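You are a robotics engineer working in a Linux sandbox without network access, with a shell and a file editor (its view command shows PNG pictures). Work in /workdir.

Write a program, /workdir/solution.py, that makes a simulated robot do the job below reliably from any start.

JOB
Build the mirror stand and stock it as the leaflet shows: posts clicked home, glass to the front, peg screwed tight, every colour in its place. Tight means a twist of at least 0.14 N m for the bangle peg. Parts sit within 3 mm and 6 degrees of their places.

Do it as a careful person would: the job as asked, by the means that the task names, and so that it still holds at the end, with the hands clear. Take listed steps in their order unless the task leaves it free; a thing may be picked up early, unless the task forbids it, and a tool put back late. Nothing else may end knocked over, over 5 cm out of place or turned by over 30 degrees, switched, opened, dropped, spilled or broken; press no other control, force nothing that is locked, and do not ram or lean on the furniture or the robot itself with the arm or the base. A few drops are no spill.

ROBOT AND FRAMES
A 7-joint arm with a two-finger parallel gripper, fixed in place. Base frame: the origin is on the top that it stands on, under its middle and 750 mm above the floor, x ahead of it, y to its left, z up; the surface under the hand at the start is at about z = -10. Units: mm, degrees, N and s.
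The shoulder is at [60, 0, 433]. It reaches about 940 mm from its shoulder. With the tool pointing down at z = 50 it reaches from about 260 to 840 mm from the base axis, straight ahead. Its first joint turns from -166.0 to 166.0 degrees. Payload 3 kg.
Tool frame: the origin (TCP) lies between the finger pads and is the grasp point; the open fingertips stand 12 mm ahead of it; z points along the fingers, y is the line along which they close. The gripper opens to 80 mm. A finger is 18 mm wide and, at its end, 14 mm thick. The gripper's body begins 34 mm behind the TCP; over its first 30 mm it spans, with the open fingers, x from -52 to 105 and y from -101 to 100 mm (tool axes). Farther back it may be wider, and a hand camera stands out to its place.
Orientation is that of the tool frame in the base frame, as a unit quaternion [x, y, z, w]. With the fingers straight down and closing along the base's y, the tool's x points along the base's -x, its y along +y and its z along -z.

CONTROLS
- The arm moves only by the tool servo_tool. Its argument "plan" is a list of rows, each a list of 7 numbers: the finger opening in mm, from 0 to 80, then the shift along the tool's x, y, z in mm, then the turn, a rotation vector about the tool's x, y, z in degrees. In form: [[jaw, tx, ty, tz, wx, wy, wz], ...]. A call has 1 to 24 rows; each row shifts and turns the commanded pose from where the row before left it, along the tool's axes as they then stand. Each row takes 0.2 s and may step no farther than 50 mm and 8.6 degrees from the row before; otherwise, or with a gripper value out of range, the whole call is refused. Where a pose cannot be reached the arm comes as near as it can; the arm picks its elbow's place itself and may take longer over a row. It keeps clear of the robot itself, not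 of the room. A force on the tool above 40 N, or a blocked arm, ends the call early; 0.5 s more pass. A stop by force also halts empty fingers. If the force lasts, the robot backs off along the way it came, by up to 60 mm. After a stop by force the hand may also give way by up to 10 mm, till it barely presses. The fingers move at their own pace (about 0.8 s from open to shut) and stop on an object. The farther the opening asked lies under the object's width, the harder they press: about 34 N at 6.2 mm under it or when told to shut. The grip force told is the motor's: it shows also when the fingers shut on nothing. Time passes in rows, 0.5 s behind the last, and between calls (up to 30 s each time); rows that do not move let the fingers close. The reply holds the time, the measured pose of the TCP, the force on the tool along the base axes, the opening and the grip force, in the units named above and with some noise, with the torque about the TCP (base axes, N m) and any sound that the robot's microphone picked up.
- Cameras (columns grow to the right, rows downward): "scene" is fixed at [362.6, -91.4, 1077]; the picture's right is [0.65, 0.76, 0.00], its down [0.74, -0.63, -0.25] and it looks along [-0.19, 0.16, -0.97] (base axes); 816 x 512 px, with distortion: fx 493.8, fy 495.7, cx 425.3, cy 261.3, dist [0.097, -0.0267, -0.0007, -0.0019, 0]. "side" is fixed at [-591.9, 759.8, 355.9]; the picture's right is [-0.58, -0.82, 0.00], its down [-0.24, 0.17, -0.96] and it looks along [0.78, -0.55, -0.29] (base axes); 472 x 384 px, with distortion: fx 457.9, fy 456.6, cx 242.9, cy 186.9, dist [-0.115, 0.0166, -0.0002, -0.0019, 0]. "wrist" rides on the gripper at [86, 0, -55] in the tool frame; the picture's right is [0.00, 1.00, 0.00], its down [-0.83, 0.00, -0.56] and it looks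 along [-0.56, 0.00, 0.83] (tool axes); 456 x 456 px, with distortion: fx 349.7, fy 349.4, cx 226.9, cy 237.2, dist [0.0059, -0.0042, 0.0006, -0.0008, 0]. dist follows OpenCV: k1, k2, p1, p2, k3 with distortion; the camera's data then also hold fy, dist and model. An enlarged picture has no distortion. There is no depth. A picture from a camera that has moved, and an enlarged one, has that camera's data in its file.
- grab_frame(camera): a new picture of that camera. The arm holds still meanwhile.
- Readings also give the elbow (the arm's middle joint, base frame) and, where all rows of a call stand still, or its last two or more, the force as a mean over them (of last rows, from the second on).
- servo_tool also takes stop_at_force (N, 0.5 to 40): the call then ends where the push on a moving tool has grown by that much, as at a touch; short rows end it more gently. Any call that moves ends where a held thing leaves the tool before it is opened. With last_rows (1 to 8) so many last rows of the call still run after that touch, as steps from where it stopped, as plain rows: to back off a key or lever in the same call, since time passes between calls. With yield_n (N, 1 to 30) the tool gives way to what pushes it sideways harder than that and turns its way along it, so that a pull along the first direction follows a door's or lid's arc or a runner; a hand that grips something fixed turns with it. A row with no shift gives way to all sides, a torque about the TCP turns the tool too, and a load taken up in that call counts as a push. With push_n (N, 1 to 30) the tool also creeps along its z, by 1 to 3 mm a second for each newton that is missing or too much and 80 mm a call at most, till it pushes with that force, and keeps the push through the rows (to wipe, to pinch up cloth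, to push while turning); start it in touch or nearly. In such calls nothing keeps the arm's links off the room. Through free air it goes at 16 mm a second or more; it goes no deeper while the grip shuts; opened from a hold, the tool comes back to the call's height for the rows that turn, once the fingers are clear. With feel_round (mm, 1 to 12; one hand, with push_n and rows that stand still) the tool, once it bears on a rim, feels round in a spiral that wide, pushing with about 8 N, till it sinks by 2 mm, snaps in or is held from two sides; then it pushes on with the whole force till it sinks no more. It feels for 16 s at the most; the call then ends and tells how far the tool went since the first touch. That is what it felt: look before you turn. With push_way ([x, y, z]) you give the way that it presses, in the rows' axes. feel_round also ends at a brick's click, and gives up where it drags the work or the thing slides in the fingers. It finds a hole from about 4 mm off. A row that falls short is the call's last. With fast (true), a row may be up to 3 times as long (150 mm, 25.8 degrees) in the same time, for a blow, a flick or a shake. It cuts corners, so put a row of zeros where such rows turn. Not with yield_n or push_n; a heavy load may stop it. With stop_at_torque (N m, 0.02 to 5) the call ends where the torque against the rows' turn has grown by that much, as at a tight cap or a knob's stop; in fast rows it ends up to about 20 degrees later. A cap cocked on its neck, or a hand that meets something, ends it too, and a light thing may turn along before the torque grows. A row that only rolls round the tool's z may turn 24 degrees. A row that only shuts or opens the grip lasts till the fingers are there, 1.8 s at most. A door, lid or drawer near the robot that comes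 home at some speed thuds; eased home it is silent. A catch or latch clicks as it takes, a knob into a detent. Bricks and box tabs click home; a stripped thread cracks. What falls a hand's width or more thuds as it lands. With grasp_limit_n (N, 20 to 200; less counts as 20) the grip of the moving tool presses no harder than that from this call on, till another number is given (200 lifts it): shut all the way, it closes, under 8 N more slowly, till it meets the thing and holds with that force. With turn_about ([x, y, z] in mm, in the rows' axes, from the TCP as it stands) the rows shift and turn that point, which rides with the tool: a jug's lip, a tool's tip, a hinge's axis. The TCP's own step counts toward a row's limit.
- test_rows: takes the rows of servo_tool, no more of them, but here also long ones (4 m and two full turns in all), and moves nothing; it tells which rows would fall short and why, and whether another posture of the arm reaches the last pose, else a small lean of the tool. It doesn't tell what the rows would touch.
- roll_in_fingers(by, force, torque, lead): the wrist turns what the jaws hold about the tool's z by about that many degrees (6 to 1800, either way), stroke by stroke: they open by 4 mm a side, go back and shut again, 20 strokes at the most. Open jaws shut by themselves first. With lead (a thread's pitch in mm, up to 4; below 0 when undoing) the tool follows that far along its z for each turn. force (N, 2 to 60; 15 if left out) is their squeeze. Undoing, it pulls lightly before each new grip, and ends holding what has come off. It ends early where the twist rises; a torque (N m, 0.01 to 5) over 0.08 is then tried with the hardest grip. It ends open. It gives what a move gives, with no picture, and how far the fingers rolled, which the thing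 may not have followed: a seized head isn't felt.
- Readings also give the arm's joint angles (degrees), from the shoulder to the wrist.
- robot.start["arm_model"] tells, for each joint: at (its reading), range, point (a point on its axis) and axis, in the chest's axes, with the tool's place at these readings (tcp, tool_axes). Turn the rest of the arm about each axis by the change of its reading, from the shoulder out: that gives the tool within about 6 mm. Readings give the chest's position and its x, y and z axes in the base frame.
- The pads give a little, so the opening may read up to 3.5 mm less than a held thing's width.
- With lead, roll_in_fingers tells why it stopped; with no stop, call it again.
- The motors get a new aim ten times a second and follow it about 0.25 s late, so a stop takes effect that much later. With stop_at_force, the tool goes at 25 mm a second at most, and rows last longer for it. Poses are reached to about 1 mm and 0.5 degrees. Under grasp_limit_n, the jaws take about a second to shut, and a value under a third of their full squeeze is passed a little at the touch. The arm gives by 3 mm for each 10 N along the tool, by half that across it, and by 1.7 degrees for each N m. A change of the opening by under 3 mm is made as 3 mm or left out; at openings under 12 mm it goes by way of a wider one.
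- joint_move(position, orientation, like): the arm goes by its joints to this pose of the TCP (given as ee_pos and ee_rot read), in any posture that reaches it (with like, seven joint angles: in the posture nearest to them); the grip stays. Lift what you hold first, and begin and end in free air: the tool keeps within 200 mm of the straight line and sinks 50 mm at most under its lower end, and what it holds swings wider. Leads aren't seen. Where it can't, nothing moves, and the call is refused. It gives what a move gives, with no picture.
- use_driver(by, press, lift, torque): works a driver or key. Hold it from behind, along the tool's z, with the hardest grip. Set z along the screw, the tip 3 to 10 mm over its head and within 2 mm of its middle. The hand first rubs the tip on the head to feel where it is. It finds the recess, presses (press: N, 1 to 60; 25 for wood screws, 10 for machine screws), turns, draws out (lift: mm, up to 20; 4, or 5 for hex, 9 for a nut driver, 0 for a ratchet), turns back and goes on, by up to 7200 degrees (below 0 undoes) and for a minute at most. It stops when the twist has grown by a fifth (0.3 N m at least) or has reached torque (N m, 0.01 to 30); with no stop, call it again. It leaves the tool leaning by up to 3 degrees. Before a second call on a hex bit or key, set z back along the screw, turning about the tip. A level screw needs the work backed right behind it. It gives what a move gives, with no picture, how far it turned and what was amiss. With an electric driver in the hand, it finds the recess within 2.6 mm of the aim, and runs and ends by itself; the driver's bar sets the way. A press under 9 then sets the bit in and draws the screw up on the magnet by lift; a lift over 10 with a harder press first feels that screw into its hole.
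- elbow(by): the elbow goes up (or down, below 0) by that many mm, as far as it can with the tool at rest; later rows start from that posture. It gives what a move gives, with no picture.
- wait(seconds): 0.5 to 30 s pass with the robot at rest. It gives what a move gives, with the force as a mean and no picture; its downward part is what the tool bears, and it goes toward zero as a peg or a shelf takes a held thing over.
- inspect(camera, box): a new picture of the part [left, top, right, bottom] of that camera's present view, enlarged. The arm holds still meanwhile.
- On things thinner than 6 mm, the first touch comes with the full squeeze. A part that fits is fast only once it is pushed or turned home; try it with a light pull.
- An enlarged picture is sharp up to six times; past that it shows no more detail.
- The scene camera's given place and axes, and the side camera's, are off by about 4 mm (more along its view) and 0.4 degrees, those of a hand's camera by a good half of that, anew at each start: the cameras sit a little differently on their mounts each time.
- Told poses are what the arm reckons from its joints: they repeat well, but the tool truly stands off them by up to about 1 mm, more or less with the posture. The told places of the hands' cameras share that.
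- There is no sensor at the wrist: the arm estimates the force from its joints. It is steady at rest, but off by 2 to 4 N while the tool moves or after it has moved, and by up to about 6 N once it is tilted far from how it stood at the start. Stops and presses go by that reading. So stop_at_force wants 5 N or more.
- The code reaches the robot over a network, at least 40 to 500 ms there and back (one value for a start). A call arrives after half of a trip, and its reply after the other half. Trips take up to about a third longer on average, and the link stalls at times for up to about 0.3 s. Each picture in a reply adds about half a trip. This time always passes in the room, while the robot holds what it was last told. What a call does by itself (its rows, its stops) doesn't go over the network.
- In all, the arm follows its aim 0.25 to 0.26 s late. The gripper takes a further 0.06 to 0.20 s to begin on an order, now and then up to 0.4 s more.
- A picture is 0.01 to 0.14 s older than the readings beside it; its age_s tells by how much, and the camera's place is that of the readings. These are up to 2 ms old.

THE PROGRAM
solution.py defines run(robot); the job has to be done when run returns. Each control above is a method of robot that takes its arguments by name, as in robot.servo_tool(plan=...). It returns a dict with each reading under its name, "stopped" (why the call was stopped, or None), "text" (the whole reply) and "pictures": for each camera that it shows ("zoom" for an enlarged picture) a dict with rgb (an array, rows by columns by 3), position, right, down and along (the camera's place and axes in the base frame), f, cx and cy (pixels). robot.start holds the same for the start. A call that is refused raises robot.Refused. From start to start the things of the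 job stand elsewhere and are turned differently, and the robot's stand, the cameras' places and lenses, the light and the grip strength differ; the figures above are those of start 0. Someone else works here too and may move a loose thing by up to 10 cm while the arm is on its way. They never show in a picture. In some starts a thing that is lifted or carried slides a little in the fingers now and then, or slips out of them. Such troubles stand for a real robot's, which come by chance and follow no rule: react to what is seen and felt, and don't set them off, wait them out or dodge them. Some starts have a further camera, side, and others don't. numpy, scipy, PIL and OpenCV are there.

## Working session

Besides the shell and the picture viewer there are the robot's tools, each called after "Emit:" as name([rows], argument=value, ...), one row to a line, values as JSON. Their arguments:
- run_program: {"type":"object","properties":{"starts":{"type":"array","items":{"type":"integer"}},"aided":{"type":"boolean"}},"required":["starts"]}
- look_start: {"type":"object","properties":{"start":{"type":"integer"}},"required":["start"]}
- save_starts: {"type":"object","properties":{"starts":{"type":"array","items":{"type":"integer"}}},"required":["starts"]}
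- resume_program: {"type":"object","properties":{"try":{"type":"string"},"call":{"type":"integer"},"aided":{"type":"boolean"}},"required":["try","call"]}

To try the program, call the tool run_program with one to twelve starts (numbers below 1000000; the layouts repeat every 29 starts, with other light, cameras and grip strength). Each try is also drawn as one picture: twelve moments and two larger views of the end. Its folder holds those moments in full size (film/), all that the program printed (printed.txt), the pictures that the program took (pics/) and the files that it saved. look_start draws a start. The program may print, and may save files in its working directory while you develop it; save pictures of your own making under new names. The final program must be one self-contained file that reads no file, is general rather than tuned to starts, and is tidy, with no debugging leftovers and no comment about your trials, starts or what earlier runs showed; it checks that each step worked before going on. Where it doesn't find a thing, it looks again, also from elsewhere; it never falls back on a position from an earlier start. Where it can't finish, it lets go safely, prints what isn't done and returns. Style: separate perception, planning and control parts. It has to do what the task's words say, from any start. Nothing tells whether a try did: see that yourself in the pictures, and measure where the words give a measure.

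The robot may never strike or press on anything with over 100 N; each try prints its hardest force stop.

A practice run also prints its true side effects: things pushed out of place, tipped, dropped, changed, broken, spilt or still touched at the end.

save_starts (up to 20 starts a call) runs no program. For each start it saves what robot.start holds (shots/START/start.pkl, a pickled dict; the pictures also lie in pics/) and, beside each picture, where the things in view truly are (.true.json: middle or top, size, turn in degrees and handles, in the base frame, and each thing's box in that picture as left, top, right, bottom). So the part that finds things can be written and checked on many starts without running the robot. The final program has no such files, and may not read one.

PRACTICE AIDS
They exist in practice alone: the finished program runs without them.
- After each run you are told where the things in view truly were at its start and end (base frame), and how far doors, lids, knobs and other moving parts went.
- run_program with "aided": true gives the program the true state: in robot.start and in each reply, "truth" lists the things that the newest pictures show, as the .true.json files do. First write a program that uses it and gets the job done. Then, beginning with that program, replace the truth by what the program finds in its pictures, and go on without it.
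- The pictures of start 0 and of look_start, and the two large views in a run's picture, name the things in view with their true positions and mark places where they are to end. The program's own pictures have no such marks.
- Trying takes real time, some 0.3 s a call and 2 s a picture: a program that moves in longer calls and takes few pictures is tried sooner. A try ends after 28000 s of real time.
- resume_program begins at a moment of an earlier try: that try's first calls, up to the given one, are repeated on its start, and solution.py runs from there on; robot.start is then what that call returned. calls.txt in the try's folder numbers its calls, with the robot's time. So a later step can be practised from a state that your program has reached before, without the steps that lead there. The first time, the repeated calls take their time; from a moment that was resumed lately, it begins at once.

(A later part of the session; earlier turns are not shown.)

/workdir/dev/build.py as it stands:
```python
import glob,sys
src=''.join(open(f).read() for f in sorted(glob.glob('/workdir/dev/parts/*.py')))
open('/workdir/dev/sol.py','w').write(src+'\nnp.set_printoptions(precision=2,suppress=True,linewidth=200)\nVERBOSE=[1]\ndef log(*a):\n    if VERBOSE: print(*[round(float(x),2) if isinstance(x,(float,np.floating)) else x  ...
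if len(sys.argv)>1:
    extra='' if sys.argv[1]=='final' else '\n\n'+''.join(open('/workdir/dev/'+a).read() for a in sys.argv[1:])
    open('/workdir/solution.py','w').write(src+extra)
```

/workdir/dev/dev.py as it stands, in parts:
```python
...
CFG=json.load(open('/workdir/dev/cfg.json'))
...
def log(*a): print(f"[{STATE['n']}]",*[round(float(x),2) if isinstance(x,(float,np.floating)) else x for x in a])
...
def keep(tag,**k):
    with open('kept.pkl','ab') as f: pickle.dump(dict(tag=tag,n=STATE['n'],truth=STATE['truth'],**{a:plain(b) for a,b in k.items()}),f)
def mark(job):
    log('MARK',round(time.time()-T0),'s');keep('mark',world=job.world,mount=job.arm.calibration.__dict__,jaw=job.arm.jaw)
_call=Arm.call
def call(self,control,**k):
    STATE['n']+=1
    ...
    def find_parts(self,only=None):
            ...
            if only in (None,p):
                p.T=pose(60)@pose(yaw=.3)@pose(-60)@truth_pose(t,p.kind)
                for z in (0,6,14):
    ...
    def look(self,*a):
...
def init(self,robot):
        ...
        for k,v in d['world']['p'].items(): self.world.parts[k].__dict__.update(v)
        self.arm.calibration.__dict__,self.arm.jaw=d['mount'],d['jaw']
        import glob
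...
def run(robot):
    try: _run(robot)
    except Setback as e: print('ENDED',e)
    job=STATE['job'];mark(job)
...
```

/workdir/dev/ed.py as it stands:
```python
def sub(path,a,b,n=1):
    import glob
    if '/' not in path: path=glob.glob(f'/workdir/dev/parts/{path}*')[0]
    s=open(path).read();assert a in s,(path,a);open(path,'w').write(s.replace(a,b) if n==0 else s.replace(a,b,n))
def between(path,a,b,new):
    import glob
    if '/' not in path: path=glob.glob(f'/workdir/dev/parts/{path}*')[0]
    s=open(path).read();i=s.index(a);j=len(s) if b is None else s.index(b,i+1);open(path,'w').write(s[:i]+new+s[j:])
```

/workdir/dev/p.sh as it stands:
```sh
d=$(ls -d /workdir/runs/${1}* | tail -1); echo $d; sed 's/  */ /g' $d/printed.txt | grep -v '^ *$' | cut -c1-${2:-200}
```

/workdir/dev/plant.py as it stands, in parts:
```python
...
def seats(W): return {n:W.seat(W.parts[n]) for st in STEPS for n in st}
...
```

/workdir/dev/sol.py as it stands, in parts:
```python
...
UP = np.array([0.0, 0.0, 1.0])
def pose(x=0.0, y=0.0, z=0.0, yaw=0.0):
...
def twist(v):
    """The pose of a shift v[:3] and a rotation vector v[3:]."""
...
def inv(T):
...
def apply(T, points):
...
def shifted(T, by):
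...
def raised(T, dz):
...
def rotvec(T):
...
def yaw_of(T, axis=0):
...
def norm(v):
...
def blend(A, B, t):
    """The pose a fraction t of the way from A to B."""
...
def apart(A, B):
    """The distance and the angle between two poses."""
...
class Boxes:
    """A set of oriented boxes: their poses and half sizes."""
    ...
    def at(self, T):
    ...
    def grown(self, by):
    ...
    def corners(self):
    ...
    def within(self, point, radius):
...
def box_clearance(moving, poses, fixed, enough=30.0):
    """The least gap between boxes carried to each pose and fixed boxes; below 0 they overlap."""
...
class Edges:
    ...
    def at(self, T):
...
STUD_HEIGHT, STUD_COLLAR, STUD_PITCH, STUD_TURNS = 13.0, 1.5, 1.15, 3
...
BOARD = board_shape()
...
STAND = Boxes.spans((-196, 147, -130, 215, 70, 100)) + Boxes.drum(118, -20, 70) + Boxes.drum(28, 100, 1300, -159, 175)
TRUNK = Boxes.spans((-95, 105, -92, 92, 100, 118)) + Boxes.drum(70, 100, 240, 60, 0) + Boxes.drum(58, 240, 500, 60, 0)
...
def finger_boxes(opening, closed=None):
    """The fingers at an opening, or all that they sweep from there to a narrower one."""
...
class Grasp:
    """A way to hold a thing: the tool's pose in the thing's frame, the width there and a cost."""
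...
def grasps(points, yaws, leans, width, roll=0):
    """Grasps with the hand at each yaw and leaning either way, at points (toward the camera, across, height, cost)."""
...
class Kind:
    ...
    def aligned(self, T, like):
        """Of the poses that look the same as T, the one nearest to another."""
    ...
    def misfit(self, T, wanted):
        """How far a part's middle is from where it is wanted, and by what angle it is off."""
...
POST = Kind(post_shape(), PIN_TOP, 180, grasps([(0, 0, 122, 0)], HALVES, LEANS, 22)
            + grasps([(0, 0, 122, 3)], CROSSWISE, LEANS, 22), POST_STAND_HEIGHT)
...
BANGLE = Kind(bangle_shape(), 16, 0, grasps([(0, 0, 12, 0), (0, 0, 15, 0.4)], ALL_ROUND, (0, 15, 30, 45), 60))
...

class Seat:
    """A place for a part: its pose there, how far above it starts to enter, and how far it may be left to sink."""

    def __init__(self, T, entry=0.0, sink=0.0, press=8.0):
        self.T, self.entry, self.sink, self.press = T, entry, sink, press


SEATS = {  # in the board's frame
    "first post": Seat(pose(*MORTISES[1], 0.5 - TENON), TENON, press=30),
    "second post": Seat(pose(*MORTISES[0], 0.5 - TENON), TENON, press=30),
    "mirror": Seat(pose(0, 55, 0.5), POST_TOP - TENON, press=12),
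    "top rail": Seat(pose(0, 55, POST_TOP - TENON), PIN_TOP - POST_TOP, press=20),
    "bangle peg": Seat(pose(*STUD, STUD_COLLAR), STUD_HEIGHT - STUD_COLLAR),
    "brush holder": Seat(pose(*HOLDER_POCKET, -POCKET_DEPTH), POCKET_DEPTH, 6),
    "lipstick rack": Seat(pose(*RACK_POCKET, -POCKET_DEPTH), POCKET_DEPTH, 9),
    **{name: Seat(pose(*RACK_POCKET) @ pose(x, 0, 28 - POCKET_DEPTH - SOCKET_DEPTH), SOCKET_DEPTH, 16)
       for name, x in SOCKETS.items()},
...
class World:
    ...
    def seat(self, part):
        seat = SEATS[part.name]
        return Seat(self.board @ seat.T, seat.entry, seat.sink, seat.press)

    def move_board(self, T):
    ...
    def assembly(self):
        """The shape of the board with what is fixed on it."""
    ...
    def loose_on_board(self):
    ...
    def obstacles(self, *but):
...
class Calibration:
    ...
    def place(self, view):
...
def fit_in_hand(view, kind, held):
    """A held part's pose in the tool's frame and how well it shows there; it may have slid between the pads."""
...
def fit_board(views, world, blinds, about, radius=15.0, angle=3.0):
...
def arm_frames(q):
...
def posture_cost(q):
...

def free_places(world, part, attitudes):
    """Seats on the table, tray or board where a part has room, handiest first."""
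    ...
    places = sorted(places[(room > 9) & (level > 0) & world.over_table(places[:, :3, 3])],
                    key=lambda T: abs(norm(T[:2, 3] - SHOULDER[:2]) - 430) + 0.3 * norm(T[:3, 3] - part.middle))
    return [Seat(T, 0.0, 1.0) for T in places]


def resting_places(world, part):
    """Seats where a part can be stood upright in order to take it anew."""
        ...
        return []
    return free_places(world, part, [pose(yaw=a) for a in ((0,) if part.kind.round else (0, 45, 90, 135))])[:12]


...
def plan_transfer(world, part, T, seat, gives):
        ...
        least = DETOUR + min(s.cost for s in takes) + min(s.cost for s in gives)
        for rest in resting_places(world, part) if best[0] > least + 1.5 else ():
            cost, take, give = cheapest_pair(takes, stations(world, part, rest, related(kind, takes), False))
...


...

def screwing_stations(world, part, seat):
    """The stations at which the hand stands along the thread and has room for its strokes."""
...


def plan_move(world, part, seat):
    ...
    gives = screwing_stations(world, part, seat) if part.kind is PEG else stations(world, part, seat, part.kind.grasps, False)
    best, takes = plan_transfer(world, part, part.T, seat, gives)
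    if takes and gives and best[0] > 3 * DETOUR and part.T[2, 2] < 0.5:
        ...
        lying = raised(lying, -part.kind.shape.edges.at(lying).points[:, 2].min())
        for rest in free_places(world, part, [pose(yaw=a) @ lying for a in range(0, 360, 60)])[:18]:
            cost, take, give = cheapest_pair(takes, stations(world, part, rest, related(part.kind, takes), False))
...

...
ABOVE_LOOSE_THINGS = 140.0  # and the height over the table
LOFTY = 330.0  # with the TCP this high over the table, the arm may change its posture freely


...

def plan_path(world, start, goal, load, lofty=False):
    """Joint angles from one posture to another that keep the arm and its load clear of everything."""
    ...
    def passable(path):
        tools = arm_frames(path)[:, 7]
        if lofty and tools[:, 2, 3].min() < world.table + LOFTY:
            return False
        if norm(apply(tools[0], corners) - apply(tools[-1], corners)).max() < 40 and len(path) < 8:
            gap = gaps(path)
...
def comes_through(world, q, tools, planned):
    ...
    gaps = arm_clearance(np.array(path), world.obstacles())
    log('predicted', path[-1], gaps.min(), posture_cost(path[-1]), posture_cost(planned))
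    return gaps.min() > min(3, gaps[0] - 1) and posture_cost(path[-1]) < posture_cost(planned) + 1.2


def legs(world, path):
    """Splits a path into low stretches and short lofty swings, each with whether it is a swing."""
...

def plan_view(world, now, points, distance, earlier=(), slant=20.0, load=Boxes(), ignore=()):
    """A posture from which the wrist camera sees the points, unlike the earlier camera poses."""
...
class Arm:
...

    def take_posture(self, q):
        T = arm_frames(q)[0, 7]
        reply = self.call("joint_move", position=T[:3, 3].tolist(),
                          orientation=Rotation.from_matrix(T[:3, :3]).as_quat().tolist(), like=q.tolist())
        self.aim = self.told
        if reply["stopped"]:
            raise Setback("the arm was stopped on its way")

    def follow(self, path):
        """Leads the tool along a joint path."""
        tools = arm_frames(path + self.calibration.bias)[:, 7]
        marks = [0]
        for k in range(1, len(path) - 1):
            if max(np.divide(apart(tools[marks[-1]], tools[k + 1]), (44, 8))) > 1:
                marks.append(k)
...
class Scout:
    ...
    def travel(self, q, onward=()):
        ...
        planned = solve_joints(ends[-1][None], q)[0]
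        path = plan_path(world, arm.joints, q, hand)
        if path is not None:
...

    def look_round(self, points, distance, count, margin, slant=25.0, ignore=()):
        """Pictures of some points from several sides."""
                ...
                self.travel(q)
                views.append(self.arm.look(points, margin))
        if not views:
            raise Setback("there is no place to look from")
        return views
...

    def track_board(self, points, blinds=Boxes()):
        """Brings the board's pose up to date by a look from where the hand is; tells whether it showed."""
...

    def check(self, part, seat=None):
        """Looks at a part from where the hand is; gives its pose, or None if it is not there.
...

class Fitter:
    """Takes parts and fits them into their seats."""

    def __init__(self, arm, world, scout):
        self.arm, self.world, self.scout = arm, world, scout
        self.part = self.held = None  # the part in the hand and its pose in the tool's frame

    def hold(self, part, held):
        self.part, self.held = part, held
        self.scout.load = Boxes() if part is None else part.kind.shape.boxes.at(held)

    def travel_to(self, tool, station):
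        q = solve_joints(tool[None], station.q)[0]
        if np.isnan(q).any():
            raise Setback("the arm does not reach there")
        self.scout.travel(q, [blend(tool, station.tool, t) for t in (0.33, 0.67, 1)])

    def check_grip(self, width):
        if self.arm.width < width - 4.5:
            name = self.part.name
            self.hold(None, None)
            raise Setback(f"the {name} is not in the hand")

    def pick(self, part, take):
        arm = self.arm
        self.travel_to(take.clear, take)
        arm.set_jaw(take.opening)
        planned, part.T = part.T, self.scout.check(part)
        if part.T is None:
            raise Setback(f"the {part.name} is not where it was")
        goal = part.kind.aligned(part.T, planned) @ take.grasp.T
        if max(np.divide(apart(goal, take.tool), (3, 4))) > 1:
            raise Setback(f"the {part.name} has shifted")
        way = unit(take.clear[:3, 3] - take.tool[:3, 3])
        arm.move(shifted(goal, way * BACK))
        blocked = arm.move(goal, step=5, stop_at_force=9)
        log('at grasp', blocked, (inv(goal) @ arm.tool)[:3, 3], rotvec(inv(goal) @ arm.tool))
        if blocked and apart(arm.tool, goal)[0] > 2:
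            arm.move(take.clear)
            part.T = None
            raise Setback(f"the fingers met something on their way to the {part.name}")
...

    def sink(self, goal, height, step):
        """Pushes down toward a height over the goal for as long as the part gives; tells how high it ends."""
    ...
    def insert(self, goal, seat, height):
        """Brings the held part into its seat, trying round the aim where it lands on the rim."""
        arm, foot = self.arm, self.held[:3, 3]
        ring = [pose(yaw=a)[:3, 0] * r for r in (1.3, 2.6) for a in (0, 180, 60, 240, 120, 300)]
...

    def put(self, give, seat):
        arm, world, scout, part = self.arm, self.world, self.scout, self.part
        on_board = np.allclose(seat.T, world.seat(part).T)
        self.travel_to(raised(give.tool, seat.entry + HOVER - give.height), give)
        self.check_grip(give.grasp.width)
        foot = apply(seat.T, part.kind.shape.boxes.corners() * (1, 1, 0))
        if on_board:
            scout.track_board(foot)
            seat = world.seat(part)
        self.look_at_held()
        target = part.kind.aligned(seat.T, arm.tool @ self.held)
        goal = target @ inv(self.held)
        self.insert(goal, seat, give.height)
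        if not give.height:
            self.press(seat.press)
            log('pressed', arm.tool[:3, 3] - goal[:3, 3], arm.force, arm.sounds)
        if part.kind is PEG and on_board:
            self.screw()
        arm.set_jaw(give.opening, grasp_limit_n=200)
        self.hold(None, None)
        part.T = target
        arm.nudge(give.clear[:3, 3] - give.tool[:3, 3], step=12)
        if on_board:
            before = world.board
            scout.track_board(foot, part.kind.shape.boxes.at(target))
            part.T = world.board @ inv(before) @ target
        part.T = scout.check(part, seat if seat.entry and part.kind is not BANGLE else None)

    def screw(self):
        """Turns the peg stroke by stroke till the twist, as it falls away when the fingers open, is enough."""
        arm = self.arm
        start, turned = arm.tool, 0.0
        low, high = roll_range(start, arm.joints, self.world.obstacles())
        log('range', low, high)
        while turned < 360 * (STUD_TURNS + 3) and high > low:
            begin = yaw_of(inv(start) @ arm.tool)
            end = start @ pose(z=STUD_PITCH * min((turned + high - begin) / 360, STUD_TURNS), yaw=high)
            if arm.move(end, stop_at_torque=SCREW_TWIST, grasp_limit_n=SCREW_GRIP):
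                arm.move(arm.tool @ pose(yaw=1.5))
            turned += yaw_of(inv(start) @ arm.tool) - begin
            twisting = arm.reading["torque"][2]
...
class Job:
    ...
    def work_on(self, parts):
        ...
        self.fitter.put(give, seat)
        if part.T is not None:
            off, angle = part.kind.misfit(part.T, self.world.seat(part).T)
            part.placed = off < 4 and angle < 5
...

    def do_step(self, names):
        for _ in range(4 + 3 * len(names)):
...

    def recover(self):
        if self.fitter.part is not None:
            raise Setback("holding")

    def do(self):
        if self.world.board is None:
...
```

```bash
cd /workdir && sh dev/p.sh 022 190 | grep -v -E 'MARK|open:'
```

```text
/workdir/runs/022_start16
JM [ 0 -12 0 128 0 64 0] -> [ -0.7 -11.8 0.7 127.8 0. 64.1 0. ] 2.1
JM (460, 340) [-73. -63. 73. 147. 61. 77. -40.] -> [-70.9 -58.7 72.1 147.4 58.3 72.8 -38.3] 2.8
JM back [ 5. -25. 0. 159. 0. 46. 5.] -> [ 5.2 -25.1 -0.1 159.1 0.3 46. 4.7] 3.0
JM (460, 340) [-78. -78. 73. 146. 69. 90. -45.] -> [-76.2 -72.9 73.1 146.1 66.6 85.1 -43.9] 3.0
JM back [ 5. -25. 0. 159. 0. 46. 5.] -> [ 5.2 -25.2 -0.1 159.2 0.1 46. 5. ] 3.1
JM (460, 340) [-78. -78. 73. 146. 69. 90. -45.] -> [-76.2 -72.9 73.1 146.1 66.9 84.9 -43.8] 3.0
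JM back [ 5. -25. 0. 159. 0. 46. 5.] -> [ 5.1 -25.3 0.2 159.1 0.4 46.2 5. ] 3.1
JM (400, 340) [-61. -67. 66. 157. 59. 77. -39.] -> [-62.4 -69.9 66.7 156.7 60.9 80.3 -40.7] 2.8
JM back [ 5. -25. 0. 159. 0. 46. 5.] -> [ 4.9 -25.2 0.3 159.2 0.2 46.1 4.9] 2.9
JM (400, 340) [-67. -79. 68. 156. 66. 89. -44.] -> [-64.4 -74.1 67.5 156.4 63.4 83.9 -42.7] 2.8
JM back [ 5. -25. 0. 159. 0. 46. 5.] -> [ 5. -25.3 0.4 159.3 -0.2 45.9 5.2] 3.2
JM (400, 340) [-67. -79. 68. 156. 66. 89. -44.] -> [-64.5 -74. 67.6 156.2 63.1 84.1 -42.7] 2.8
JM back [ 5. -25. 0. 159. 0. 46. 5.] -> [ 4.8 -25.4 0.5 159.4 0.2 45.9 5. ] 2.8
JM (370, 340) [-55. -70. 63. 162. 58. 79. -39.] -> [-52.7 -66.2 60.8 162.3 55.6 75.5 -36.8] 2.5
JM back [ 5. -25. 0. 159. 0. 46. 5.] -> [ 5.1 -25.4 0.2 159.3 0.1 45.9 5.1] 2.6
JM (370, 340) [-61. -82. 66. 161. 65. 90. -44.] -> [-60. -79.5 65.2 161. 63.1 87.7 -42.6] 2.9
JM back [ 5. -25. 0. 159. 0. 46. 5.] -> [ 4.8 -25.2 0.5 159.1 0.2 46.1 5. ] 2.9
JM (370, 340) [-61. -82. 66. 161. 65. 90. -44.] -> [-60.1 -79.5 65.2 161.2 63.5 87.7 -42.8] 2.8
JM back [ 5. -25. 0. 159. 0. 46. 5.] -> [ 5.2 -25.3 0.1 159.2 0. 46. 5.5] 3.2
JM (340, 250) [-43. -46. 67. 172. 61. 50. -33.] -> [-45.3 -50.3 70.1 171.6 64.4 53.8 -35.8] 2.8
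JM back [ 5. -11. -0. 163. 0. 28. 5.] -> [ 5.4 -10.8 -0.2 163.2 -0.1 27.5 5.1] 2.7
JM (340, 250) [-54. -78. 81. 170. 80. 80. -43.] -> [-53.4 -77.7 81.3 169.9 79.4 79.6 -43.3] 3.1
JM back [ 5. -11. -0. 163. 0. 28. 5.] -> [ 4.5 -10.8 0.9 163.1 0.2 27.6 5. ] 3.3
JM (340, 250) [-54. -78. 81. 170. 80. 80. -43.] -> [-53.2 -77.8 81.3 170. 79.5 79.4 -43.1] 3.2
[25] refused [ 5.24 -10.73 -0. 163.08 0. 27.66 5.24] [-53.2 -77.8 81.3 170. 79.5 79.4 -43.1]
JM back [ 5. -11. -0. 163. 0. 28. 5.] joint_move was refused: it found no way there; nothing moved
JM (300, 160) [114. 20. -79. 174. 83. 20. -47.] -> [112.3 17.6 -78.5 173.6 81.1 17.3 -46.4] 6.2
JM back [ 5. 9. 0. 162. 0. 9. 5.] -> [ 5.7 8.8 -0.4 161.9 -0.6 9.3 5.6] 3.8
JM (300, 160) [-46. 25. 69. 163. 107. -24. -87.] -> [-46.7 24.9 69.8 163.9 105.4 -24.2 -85.8] 3.3
JM back [ 5. 9. 0. 162. 0. 9. 5.] -> [ 8.2 8.9 -2.3 161.9 2.5 9.2 3.4] 3.2
JM (300, 160) [ -27. 17. 48. 158. 131. -16. -112.] -> [ -29.3 17. 51. 158.5 128.2 -16.9 -108.9] 3.9
JM back [ 5. 9. 0. 162. 0. 9. 5.] -> [ 5.2 8.8 0.1 161.7 0.4 9.7 4.8] 3.8
JM [ 5. 9. 0. 162. 0. 9. 5.] -> [ 5.1 8.8 0.1 161.7 0.5 9.6 4.7] 0.8
S [400. 33. 90.] [ 6.5 24.6 -0.6 160.8 0.4 -5.5 5.4] [-0.7 0.1 -0.6] 1.0
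S [340. 33. 90.] [ 7.6 23.7 -0.2 169.8 1.2 -13.8 6.2] [ 0. 0.4 -0.1] 1.0
S [320. 33. 90.] [ 7.9 23.9 0.1 172.5 1.4 -16.7 6.5] [0.9 0.4 0.2] 0.7
S [300. 33. 90.] [-14.1 28.7 29.1 172.8 36.7 -23. -22.4] [-0.1 -0.2 -0.9] 1.1
S [290. 33. 90.] [-17. 30. 32.4 173.9 39. -25.4 -24.3] [-0.6 -0.6 0.3] 0.8
S [280. 33. 90.] [-23.9 34.3 39.8 173.6 46.6 -30. -31.8] [0.3 0.8 0. ] 0.8
S [270. 33. 90.] [-27.8 37.2 43.8 173.4 51.7 -32.6 -37. ] [2.2 0.1 0.2] 0.9
[40] < servo_tool {'out of reach, approached as far as the arm can': 'row 1 (row 1: joint 4, 6 at its end (1 is at the shoulder); short by 13.0 mm and 0.0 degrees)'} 
[40] offset [12.3 0.1 0.2] [0.34 0.34 0.11]
S [260. 33. 90.] [-27.8 37.1 43.8 173.4 51.8 -32.5 -37. ] [12.3 0.1 0.2] 0.8
S out [400. 33. 90.] [ 14.6 25.8 3.8 154.7 61.9 -1.7 -43.7] [-0.2 0.5 0.2] 1.5
[42] < elbow {'out of reach, approached as far as the arm can': 'row 1'} 
elbow 200 [ 14.4 25.9 4. 154.8 62. -2. -43.8] [264.0, 58.0, 681.1] [-0.6 -0.05 -0.3 ]
elbow -40 [ 67.7 37.3 -42.6 151. 91.9 24.2 -60.1] [203.1, 200.9, 647.0] [-0.7 -0.05 -0.1 ]
elbow -40 [ 82.5 48.8 -54.6 151.3 96.8 38.4 -58.5] [162.0, 257.8, 605.0] [-0.7 -0.15 -0.2 ]
[45] < elbow {'out of reach, approached as far as the arm can': 'row 1'} 
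elbow 200 [ 22.3 26.2 -2.6 153.3 69.5 1.4 -49.5] [259.1, 78.2, 680.1] [-0.4 -0.05 -0.1 ]
S in fast [282. 33. 90.] [ 37.1 25.1 -9.8 158.6 130.6 5.6 -102.4] [ 0.1 -0.3 0. ] 1.4
S down [282. 33. 40.] [ 43.2 37.7 -14.7 153. 137.8 13.4 -107.1] [-0.2 0. -0.8] 1.0
S up [282. 33. 200.] [ -53.4 9.1 70. 158.1 155. -20.5 -140. ] [-1. -0.5 0.1] 2.3
S out [420. 33. 200.] [ -30.3 25.9 44.1 132.3 146.4 -33.2 -140.2] [0.2 0.2 0.5] 1.3
JM [ 5. 9. 0. 162. 0. 9. 5.] -> [ 6.2 8.7 -0.9 161.8 -0.1 9.6 5.4] 4.3
S in slow [282. 33. 90.] [-23. 33.5 39. 173.2 46.7 -28.5 -32.1] [ 0.9 0.7 -0.3] 3.7
S [282. 33. 110.] [-31.4 30.9 50.2 173.7 59.2 -27.4 -41.5] [-0.3 -0.2 -0.4] 0.8
S [282. 33. 130.] [-35.5 24.1 58.4 173.6 71.5 -21.5 -49.6] [ 0.6 -0.2 0.4] 0.8
S [282. 33. 160.] [-43.7 18.7 69.3 167. 108.1 -18.5 -84.3] [-0.4 -0.6 0.2] 1.1
S [282. 33. 200.] [ -65.3 18.3 87.8 162.1 131.5 -24.7 -111.7] [ 0.1 0. -0.5] 0.8
S [282. 33. 240.] [ -85.6 22. 107.5 160.8 139. -32.8 -120.5] [-0.7 -0.1 0.1] 1.0
```

```bash
cd /workdir/dev && python3 - <<'EOF'
from ed import *
sub('52','''LOFTY = 330.0  # with the TCP this high over the table, the arm may change its posture freely
''','')
sub('52',', load, lofty=False):',', load):')
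sub('52','''        if lofty and tools[:, 2, 3].min() < world.table + LOFTY:
            return False
''','')
between('52','def legs(','def plan_view','''def legs(world, path, load):
    """Splits a path into short swings by the joints and stretches where it is too tight for those."""
    tools = arm_frames(path)[:, 7]
    roomy = box_clearance(load, tools, world.obstacles() + STAND + TRUNK) > ROOMY

    def swings(a, b):
        share = np.append(0, np.cumsum(norm(np.diff(path[a:b + 1], axis=0))))[:, None]
        straight = arm_frames(path[a] + share / max(share[-1, 0], 1e-9) * (path[b] - path[a]))[:, 7]
        stray = abs((straight - tools[a:b + 1]) * (100, 100, 100, 1)).max()
        return roomy[a:b + 1].all() and stray < 6 and abs(path[b] - path[a]).max() < 42

    a = 0
    while a < len(path) - 1:
        b, swing = a + 1, swings(a, a + 1)
        while b < len(path) - 1 and (swings(a, b + 1) if swing else not swings(b, b + 1)):
            b += 1
        yield path[a:b + 1], swing
        a = b


''')
between('62','        path = plan_path(world, arm.joints, q, hand)','    def look_round','''        for by_joints in (False, True):
            path = plan_path(world, arm.joints, q, hand)
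            if path is None:
                keep('nopath', world=world, a=arm.joints, b=q, load=hand)
                raise Setback("there is no free way for the arm")
            tools = [*arm_frames(path[::2])[:, 7], *ends]
            if by_joints:
                for leg, swing in legs(world, path, hand):
                    if not (swing and arm.take_posture(leg[-1])):
                        arm.follow(leg)
            elif comes_through(world, arm.joints, tools, planned) and arm.reaches(tools):
                arm.follow(path)
                if comes_through(world, arm.joints, ends, planned):
                    return
        log('by joints', q, arm.joints)
        if apart(arm.told, ends[0])[0] > 8 or (onward and not arm.reaches(onward)):
            raise Setback("the arm does not reach there")

''')
between('60','    def take_posture','    def follow','''    def take_posture(self, q):
        """Goes to a posture by the joints; tells whether the robot agreed to."""
        T = arm_frames(q)[0, 7]
        try:
            reply = self.call("joint_move", position=T[:3, 3].tolist(),
                              orientation=Rotation.from_matrix(T[:3, :3]).as_quat().tolist(), like=q.tolist())
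        except Setback:
            return False
        self.aim = self.told
        if reply["stopped"]:
            raise Setback("the arm was stopped on its way")
        return True

''')
sub('52',"    log('predicted', path[-1], gaps.min(), posture_cost(path[-1]), posture_cost(planned))\n","")
sub('/workdir/dev/dev.py',"pose(yaw=.3)","pose(yaw=CFG.get('yaw',0))")
EOF
echo '{"aided":1,"resume":["021_start16",287],"first":"011_start16"}' > cfg.json; python3 build.py dev.py; grep MARK ../runs/021_start16/printed.txt
```

```text
[126] MARK 0 s
[200] MARK 161 s
[228] MARK 209 s
[256] MARK 260 s
[261] MARK 269 s
[287] MARK 308 s
[297] MARK 333 s
```

Emit:
resume_program(try="021_start16", call=287, aided=true)

```text
start 16: the program ran to its end; ended at 620 s after 72 calls; force stops 0; side effects: none; picture: runs/023_start16/film.png
truly, at the start (base frame, mm): mirror middle [344.0, 345.0, 65.0], turned -90.0 degrees; top rail middle [159.0, 343.0, 17.0], turned -90.0 degrees; bangle middle [400.0, -374.0, 11.0], turned -87.0 degrees; lipstick rack middle [218.0, -289.0, 17.0], turned -87.0 degrees; brush holder middle [247.0, -398.0, 25.0], turned -87.0 degrees; red lipstick middle [296.0, -353.0, 39.0], turned -98.0 degrees; pink lipstick middle [279.0, -318.0, 39.0], turned 174.0 degrees; orange lipstick middle [334.0, -358.0, 39.0], turned -87.0 degrees; purple lipstick middle [390.0, -447.0, 33.0], turned 113.0 degrees; teal nail polish middle [338.0, -238.0, 36.0], turned -87.0 degrees; yellow nail polish middle [292.0, -224.0, 36.0], turned -75.0 degrees; black powder brush middle [403.0, -234.0, 64.0], turned -87.0 degrees; white blusher brush middle [406.0, -289.0, 64.0], turned -87.0 degrees; grooved post middle [244.0, 404.0, 77.0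], turned -90.0 degrees; grooved post middle [244.0, 344.0, 77.0], turned -90.0 degrees; bangle peg middle [245.0, 274.0, 29.0], turned 90.0 degrees
truly, at the end (base frame, mm): mirror middle [374.0, 4.0, 81.0], turned -87.0 degrees; top rail middle [374.0, 5.0, 150.0], turned 93.0 degrees; bangle middle [400.0, -374.0, 11.0], turned -87.0 degrees; lipstick rack middle [282.0, 32.0, 21.0], turned 94.0 degrees; brush holder middle [288.0, 135.0, 29.0], turned 93.0 degrees; red lipstick middle [279.0, 81.0, 47.0], turned -86.0 degrees; pink lipstick middle [281.0, 49.0, 47.0], turned -86.0 degrees; orange lipstick middle [334.0, -358.0, 39.0], turned -87.0 degrees; purple lipstick middle [286.0, -17.0, 47.0], turned 3.0 degrees; teal nail polish middle [338.0, -238.0, 36.0], turned -87.0 degrees; yellow nail polish middle [292.0, -224.0, 36.0], turned -75.0 degrees; black powder brush middle [403.0, -234.0, 64.0], turned -87.0 degrees; white blusher brush middle [406.0, -289.0, 64.0], turned -87.0 degrees; grooved post middle [369.0, 92.0, 81.0], turned -87.0 degrees; grooved post middle [379.0, -83.0, 81.0], turned -87.0 degrees; bangle peg middle [302.0, -125.0, 45.0], turned -3.0 degrees
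                                                                                                                                                                                                                                                                                                                                                                                                                                                                                                                                                                                                                                                                                                                                                                                                                                                                                                                                                                                                                                                                                                                                                                                                                                                                                                                                                                                                                                                                                                                                                                                                                                                                                                                                                                                                                                                                                                                                                                                                                                                                                                                                                                                                                                                                                                                                                                                                                                                                  
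open: ['orange lipstick', 'teal nail polish', 'yellow nail polish', 'bangle', 'black powder brush', 'white blusher brush'] 387 s
```

```bash
cd /workdir && sh dev/p.sh 023 170 | grep -v -E 'at grasp|grip ' | head -60
```

```text
/workdir/runs/023_start16
[287] MARK 279 s
[287] == pink lipstick 0.22 4.07 lean 0.0 [ 0. 0. 71.] h 16.0 [-55.45 29.57 0. 152.23 0. -1.8 40.55] [ 38.12 23.24 -6.64 158.95 128.02 3.32 -99.82]
[292] check pink lipstick 0.74 1.0 [2.06 1.04 0. ] [ 0.14 -0.09 0.14]
[305] by joints [ 27.52 16.19 4.87 163.15 117.27 -1.54 -88.84] [ 34.6 15.9 -1.3 164.3 114.1 0.9 -84.6]
[307] board 0.69 [-0.2 -0.37 -0. ] -0.2
[308] held 0.72 [-0.44 -0.18 0.11] [ 0.54 0.16 -0.09]
[311] above [-0.77 -0.67 27.69] [ 0.16 0.25 -0.16] [-3.1 0.2 1. ]
[312] sink False [-0.14 -0.16 16.63] [-3.5 -0.2 1.8]
[315] board 0.68 [-0.03 0.14 0. ] -0.1
[316] check pink lipstick 0.77 0.82 [0.38 0.16 2.45] [-0.17 -2. -0.44]
[316] placed pink lipstick True 2.6 2.05
[316] MARK 323 s
[316] == purple lipstick 0.07 0.95 lean 0.0 [ 0. 0. 65.] h 0.0 [ -53.56 42.44 0. 120.17 0. 17.39 -166.56] [ 40.28 30.1 -21.06 159.03 125.23 12.75 -107.52]
[322] by joints [ -53.56 33.48 0. 123.79 0. 22.73 -166.56] [ -53.6 33.5 0.1 123.8 -0.4 22.5 -166.3]
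[325] check purple lipstick 0.71 1.0 [ 3.44 1.79 -0.01] [ 0.05 0.1 -0.37]
Setback: the purple lipstick has shifted
[325] MARK 332 s
[325] == purple lipstick 0.08 0.95 lean 0.0 [ 0. 0. 65.] h 0.0 [ -53.07 42.51 -0.07 119.96 0. 17.63 -165.76] [ 40.28 30.1 -21.06 159.03 125.23 12.75 -107.52]
[329] check purple lipstick 0.7 1.0 [-0.58 0.93 -0.12] [0.12 0.1 0.49]
[346] by joints [ 35.47 17.72 -16.57 165. 112.12 5.37 -96.03] [ 34.7 17.7 -15.9 165. 111.5 5.2 -95.6]
[348] board 0.71 [ 0.36 -0.82 0. ] 0.11
[349] held 0.77 [-0.1 -0.05 0.01] [-0.04 0.26 0.06]
[352] above [-0.11 0.44 27.19] [-0.05 -0.48 -0.43] [-2.3 -0.5 0.7]
[353] sink False [-0.76 0.44 17.03] [-3.8 -0.1 1.3]
[354] sink False [-0.6 0.49 2.66] [-2.6 -0.3 0.9]
[355] pressed [-0.62 0.6 0.45] [-3.7 0.2 2.4] 
[358] board 0.74 [-0.01 0.22 0. ] 0.07
[359] check purple lipstick 0.76 0.8 [0.37 0.07 1.46] [-0.35 -1.48 -0.7 ]
[359] placed purple lipstick True 1.58 1.67
[359] MARK 382 s
Setback: there is no way to move the orange lipstick
[359] MARK 383 s
Setback: there is no way to move the orange lipstick
[359] MARK 383 s
Setback: there is no way to move the orange lipstick
[359] MARK 383 s
Setback: there is no way to move the orange lipstick
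[359] MARK 384 s
Setback: there is no way to move the orange lipstick
[359] MARK 384 s
Setback: there is no way to move the orange lipstick
[359] MARK 384 s
Setback: there is no way to move the orange lipstick
[359] MARK 385 s
Setback: there is no way to move the orange lipstick
[359] MARK 385 s
Setback: there is no way to move the orange lipstick
[359] MARK 386 s
Setback: there is no way to move the orange lipstick
[359] MARK 386 s
Setback: there is no way to move the orange lipstick
[359] MARK 386 s
Setback: there is no way to move the orange lipstick
[359] MARK 387 s
Setback: there is no way to move the orange lipstick
ENDED a step does not work out
[359] MARK 387 s
open: ['orange lipstick', 'teal nail polish', 'yellow nail polish', 'bangle', 'black powder brush', 'white blusher brush'] 387 s
```

```bash
cd /workdir/dev && python3 - <<'EOF'
from ed import *
sub('20','SOCKET_DEPTH, 16)','SOCKET_DEPTH, 17)')
between('52','def screwing_stations','    best, takes = plan_transfer(world, part, part.T','''def giving_stations(world, part, seat, options):
    """The stations at a seat; at a thread the hand has to stand along it and have room for its strokes."""
    if not seat.threaded:
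        return stations(world, part, seat, options, False)
    found = stations(world, part, seat, [g for g in options if g.lean < 3 and norm(g.T[:2, 3]) < 3], False)
    obstacles = world.obstacles(part).within(seat.T[:3, 3], 300)
    for station in found:
        station.cost += 100 / max(np.ptp(roll_range(station.tool, station.q, obstacles)), 1)
    return found


def plan_release(world, part, grasp, seat):
    """The best station at which a part can be let go as it is held, or None."""
    options = [Grasp(pose(yaw=a) @ grasp.T, grasp.width) for a in part.kind.turns]
    return min(giving_stations(world, part, seat, options), key=lambda station: station.cost, default=None)


def plan_poke(world, part):
    """The best station at which the shut fingers stand on top of an upright part, or None."""
    options = grasps([(0, 0, part.kind.height + 11, 0)], range(0, 360, 45), (0, 10, 20), 0)
    return min(stations(world, part, Seat(part.T), options, False), key=lambda station: station.cost, default=None)


def plan_move(world, part, seat):
    """The next move that brings a part toward its seat: (cost, station to take, station to give, seat)."""
    gives = giving_stations(world, part, seat, part.kind.grasps)
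''')
between('20','class Seat:','SEATS = {','''class Seat:
    """A place for a part: its pose there, how far above it starts to enter, and how far it may be left to sink."""

    def __init__(self, T, entry=0.0, sink=0.0, press=8.0, threaded=False):
        self.T, self.entry, self.sink, self.press, self.threaded = T, entry, sink, press, threaded
        self.final = False

    def on(self, board):
        seat = copy.copy(self)
        seat.T, seat.final = board @ self.T, True
        return seat


''')
sub('20','STUD_HEIGHT - STUD_COLLAR),','STUD_HEIGHT - STUD_COLLAR, threaded=True),')
sub('20','''        seat = SEATS[part.name]
        return Seat(self.board @ seat.T, seat.entry, seat.sink, seat.press)''','''        return SEATS[part.name].on(self.board)''')
between('64','class Fitter','    def sink(','''class Fitter:
    """Takes parts and fits them into their seats."""

    def __init__(self, arm, world, scout):
        self.arm, self.world, self.scout = arm, world, scout
        self.part = self.grasp = None  # the part in the hand and how it is held
        self.origin = None  # the seat that it was taken from

    def hold(self, part, grasp):
        self.part, self.grasp = part, grasp
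        self.scout.load = Boxes() if part is None else part.kind.shape.boxes.at(inv(grasp.T))

    def travel_to(self, tool, station):
        q = solve_joints(tool[None], station.q)[0]
        if np.isnan(q).any():
            raise Setback("the arm does not reach there")
        self.scout.travel(q, [blend(tool, station.tool, t) for t in (0.33, 0.67, 1)])

    def check_grip(self):
        if self.arm.width < min(self.grasp.width - 3, 6):
            name = self.part.name
            self.hold(None, None)
            raise Setback(f"the {name} has slipped out of the hand")

    def pick(self, part, take):
        arm = self.arm
        self.travel_to(take.clear, take)
        arm.set_jaw(take.opening)
        planned, part.T = part.T, self.scout.check(part)
        if part.T is None:
            raise Setback(f"the {part.name} is not where it was")
        goal = part.kind.aligned(part.T, planned) @ take.grasp.T
        if max(np.divide(apart(goal, take.tool), (3, 4))) > 1:
            raise Setback(f"the {part.name} has shifted")
        arm.move(shifted(goal, take.clear[:3, 3] - take.tool[:3, 3]))
        arm.move(blend(goal, arm.tool, 0.3), step=5, stop_at_force=9)
        blocked = arm.move(goal, step=3, stop_at_force=9) and apart(arm.tool, goal)[0] > 2
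        log('at grasp', blocked, (inv(goal) @ arm.tool)[:3, 3], rotvec(inv(goal) @ arm.tool))
        if not blocked:
            arm.set_jaw(0)
            log('grip', arm.width, take.grasp.width, arm.reading['grip_force'], arm.force)
        if blocked or not -4.5 < arm.width - take.grasp.width < 3:
            arm.set_jaw(take.opening)
            arm.move(take.clear, step=12)
            part.T = None
            raise Setback(f"the fingers did not get hold of the {part.name}")
        miss = inv(goal) @ arm.tool  # the closing fingers put right what is missed across them
        self.hold(part, Grasp(take.grasp.T @ twist([miss[0, 3], 0, miss[2, 3], 0, rotvec(miss)[1], 0]), take.grasp.width))
        self.origin, part.T = present_seat(part, part.T), None
        arm.nudge((self.origin.entry + HOVER) * UP, step=10)
        self.check_grip()

    def look_at_held(self):
        kind, held = self.part.kind, inv(self.grasp.T)
        view = self.arm.look(kind.shape.boxes.at(self.arm.tool @ held).corners(), 14)
        held, score = fit_in_hand(view, kind, held)
        log('held', score, (held @ self.grasp.T)[:3, 3], rotvec(held @ self.grasp.T))
        keep('held', view=view, name=self.part.name, T=held, T0=inv(self.grasp.T))
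        if score > 0.3:
            self.hold(self.part, Grasp(inv(held), self.grasp.width))

    def bring(self, give, seat):
        """Carries the held part over a seat and looks at both; gives the station and the tool's goal as they then are."""
        world, part = self.world, self.part
        for _ in range(4):
            self.travel_to(raised(give.tool, seat.entry + HOVER - give.height), give)
            self.check_grip()
            if seat.final:
                self.scout.track_board(part)
                seat = world.seat(part)
            self.look_at_held()
            goal = part.kind.aligned(seat.T, give.tool @ inv(give.grasp.T)) @ part.kind.like_grasp(self.grasp, give.grasp)
            if max(np.divide(apart(raised(goal, seat.entry + HOVER), self.arm.tool), (4, 2.5))) < 1:
                return give, goal
            give = plan_release(world, part, self.grasp, seat)
            if give is None:
                break
        raise Setback(f"the {part.name} cannot be put there as it is held")

''')
sub('64','''            goal = part.kind.aligned(seat.T, give.tool @ inv(give.grasp.T)) @ part.kind.like_grasp(self.grasp, give.grasp)
''','''            goal = part.kind.aligned(seat.T, give.tool @ inv(self.grasp.T)) @ self.grasp.T
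''')
sub('64','arm, foot = self.arm, self.held[:3, 3]','arm, foot = self.arm, inv(self.grasp.T)[:3, 3]')
between('64','    def put(','    def screw(','''    def put(self, give, seat):
        arm, world, scout, part = self.arm, self.world, self.scout, self.part
        give, goal = self.bring(give, seat)
        arm.sounds = ""
        self.insert(goal, seat, give.height)
        if not give.height:
            self.press(seat.press)
            if part.kind is POST and seat.final and not arm.sounds:
                self.press(seat.press + 6)
            log('pressed', arm.tool[:3, 3] - goal[:3, 3], arm.force, arm.sounds)
        self.check_grip()
        if seat.threaded:
            self.screw()
        arm.set_jaw(give.opening, grasp_limit_n=200)
        part.T = goal @ inv(self.grasp.T)
        self.hold(None, None)
        arm.nudge(give.clear[:3, 3] - give.tool[:3, 3], step=12)
        if seat.final:
            self.confirm(part)

    def confirm(self, part):
        """Looks whether a part sits in its place, and presses it home if it stands too high."""
        arm, world = self.arm, self.world
        self.scout.track_board(part)
        seat = world.seat(part)
        part.T = seat.T
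        part.T = self.scout.check(part, None if part.kind is BANGLE else seat)
        if part.T is None:
            raise Setback(f"the {part.name} is not in its place")
        off, angle = part.kind.misfit(part.T, seat.T)
        part.placed = seat.threaded or (off < (2.3 if part.kind is BANGLE else 3) and angle < 4)
        log('placed', part.name, part.placed, off, angle)
        poke = None if part.placed or part.kind is BANGLE else plan_poke(world, part)
        if poke is not None:
            arm.set_jaw(0)
            self.travel_to(poke.clear, poke)
            arm.move(raised(poke.tool, 5), step=4, stop_at_force=PUSH)
            top = seat.T[2, 3] + part.kind.height
            home = raised(poke.tool, top - finger_boxes(0).at(poke.tool).corners()[:, 2].min())
            part.placed = abs(self.sink(home, -6, 1.0)) < 2.3
            arm.move(poke.clear, step=12)
        if part.placed:
            part.T = seat.T

    def set_down(self):
        """Gets the hand empty: the part goes back to where it was, or to another free place."""
        world, part = self.world, self.part
        for seat in [self.origin] + resting_places(world, part, self.origin.T):
            give = plan_release(world, part, self.grasp, seat)
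            try:
                if give is not None:
                    self.put(give, seat)
            except Setback as setback:
                print("Setback:", setback)
            if self.part is None:
                return
        self.arm.nudge(UP * (world.table - self.arm.tool[2, 3]), step=3, stop_at_force=8)
        self.arm.set_jaw(min(80, self.arm.width + 12), grasp_limit_n=200)
        self.hold(None, None)
        self.arm.nudge(UP * BACK, step=12)

''')
sub('52','def free_places(world, part, attitudes):','def free_places(world, part, attitudes, near):')
sub('52','0.3 * norm(T[:3, 3] - part.middle))','0.3 * apart(T, near)[0])')
sub('52','def resting_places(world, part):','def resting_places(world, part, near):')
sub('52','else (0, 45, 90, 135))])[:12]','else (0, 45, 90, 135))], near)[:12]')
sub('52','resting_places(world, part) if','resting_places(world, part, T) if')
sub('52','for a in range(0, 360, 60)])[:18]','for a in range(0, 360, 60)], part.T)[:18]')
between('62','    def track_board','    def check(','''    def track_board(self, part):
        """Brings the board's pose up to date by a look at a part's seat, from elsewhere if it does not show."""
        world, boxes = self.world, part.kind.shape.boxes
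        points = apply(world.seat(part).T, boxes.corners() * (1, 1, 0))
        view = self.arm.look(points, 70)
        blinds = world.loose_on_board() + (Boxes() if part.T is None else boxes.at(part.T))
        board, score = fit_board([view], world, (blinds + self.load.at(view.tool)).grown(1.0), points.mean(0))
        log('board', score, board[:3, 3] - world.board[:3, 3], yaw_of(inv(world.board) @ board))
        keep('seat', view=view, T=board, T0=world.board, blinds=blinds, shape=world.assembly())
        if score < 0.45:
            views = self.look_round(BOARD.boxes.at(world.board).corners(), 380, 2, 110)
            board, score = fit_board(views, world, blinds.grown(1.0), world.board[:3, 3], 120, 36)
            log('board again', score, board[:3, 3] - world.board[:3, 3], yaw_of(inv(world.board) @ board))
        if score > 0.4:
            world.move_board(board)

''')
sub('62','''                views.append(self.arm.look(points, margin))
''','''                views.append(self.arm.look(points, margin))
                views[-1].blinds += self.load.at(views[-1].tool)
''')
between('70','        if part.T is not None:\n            off','    def do_step','\n')
between('70','    def recover','    def do(','''    def recover(self):
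        if self.fitter.part is not None:
            self.fitter.set_down()

''')
sub('/workdir/dev/dev.py',"        self.arm.calibration.__dict__,","""        for p in self.world.parts.values():
            if p.placed: p.T=self.world.seat(p).T
        self.arm.calibration.__dict__,""")
sub('/workdir/dev/dev.py',"def mark(job):\n","def mark(job):\n    if STATE.get('last')==STATE['n'] and not STATE.get('end'): raise KeyboardInterrupt\n    STATE['last']=STATE['n']\n")
sub('/workdir/dev/dev.py',"except Setback as e: print('ENDED',e)","except (Setback,KeyboardInterrupt) as e: print('ENDED',e)\n    STATE['end']=1")
EOF
echo '{"aided":1,"resume":["023_start16",359],"first":"011_start16"}' > cfg.json; python3 build.py dev.py; python3 -c "import sol"
```

```text
(no output)
```

Emit:
resume_program(try="023_start16", call=359, aided=true)

```text
start 16: the program ran to its end; ended at 1361 s after 523 calls; force stops 0; side effects: none; picture: runs/024_start16/film.png
truly, at the start (base frame, mm): mirror middle [344.0, 345.0, 65.0], turned -90.0 degrees; top rail middle [159.0, 343.0, 17.0], turned -90.0 degrees; bangle middle [400.0, -374.0, 11.0], turned -87.0 degrees; lipstick rack middle [218.0, -289.0, 17.0], turned -87.0 degrees; brush holder middle [247.0, -398.0, 25.0], turned -87.0 degrees; red lipstick middle [296.0, -353.0, 39.0], turned -98.0 degrees; pink lipstick middle [279.0, -318.0, 39.0], turned 174.0 degrees; orange lipstick middle [334.0, -358.0, 39.0], turned -87.0 degrees; purple lipstick middle [390.0, -447.0, 33.0], turned 113.0 degrees; teal nail polish middle [338.0, -238.0, 36.0], turned -87.0 degrees; yellow nail polish middle [292.0, -224.0, 36.0], turned -75.0 degrees; black powder brush middle [403.0, -234.0, 64.0], turned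 -87.0 degrees; white blusher brush middle [406.0, -289.0, 64.0], turned -87.0 degrees; grooved post middle [244.0, 404.0, 77.0], turned -90.0 degrees; grooved post middle [244.0, 344.0, 77.0], turned -90.0 degrees; bangle peg middle [245.0, 274.0, 29.0], turned 90.0 degrees
truly, at the end (base frame, mm): mirror middle [374.0, 4.0, 81.0], turned -87.0 degrees; top rail middle [374.0, 5.0, 150.0], turned 93.0 degrees; bangle middle [302.0, -124.0, 27.0], turned -131.0 degrees; lipstick rack middle [282.0, 32.0, 21.0], turned 94.0 degrees; brush holder middle [288.0, 135.0, 29.0], turned 93.0 degrees; red lipstick middle [279.0, 81.0, 47.0], turned -86.0 degrees; pink lipstick middle [281.0, 49.0, 47.0], turned -87.0 degrees; orange lipstick middle [283.0, 15.0, 47.0], turned 4.0 degrees; purple lipstick middle [285.0, -17.0, 47.0], turned 3.0 degrees; teal nail polish middle [275.0, -63.0, 40.0], turned -11.0 degrees; yellow nail polish middle [323.0, -60.0, 40.0], turned -101.0 degrees; black powder brush middle [409.0, -234.0, 64.0], turned -150.0 degrees; white blusher brush middle [411.0, -288.0, 64.0], turned -88.0 degrees; grooved post middle [369.0, 92.0, 81.0], turned -87.0 degrees; grooved post middle [379.0, -83.0, 81.0], turned -87.0 degrees; bangle peg middle [302.0, -125.0, 45.0], turned -3.0 degrees
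                                                                                                                                                                                                                                                                                                                                                                                                                                                                                                                                                                                                                                                                                                                                                                                                                                                                                                                                                                                                                                                                                                                                                                                                                                                                                                                                                                                                                                                                                                                                                                                                                                                                                                                                                                                                                                                                                                                                                                                                                                                                                                                                                                                                                                                                                                                                                                                                                                                                                                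                                         
open: ['black powder brush', 'white blusher brush'] 782 s
```

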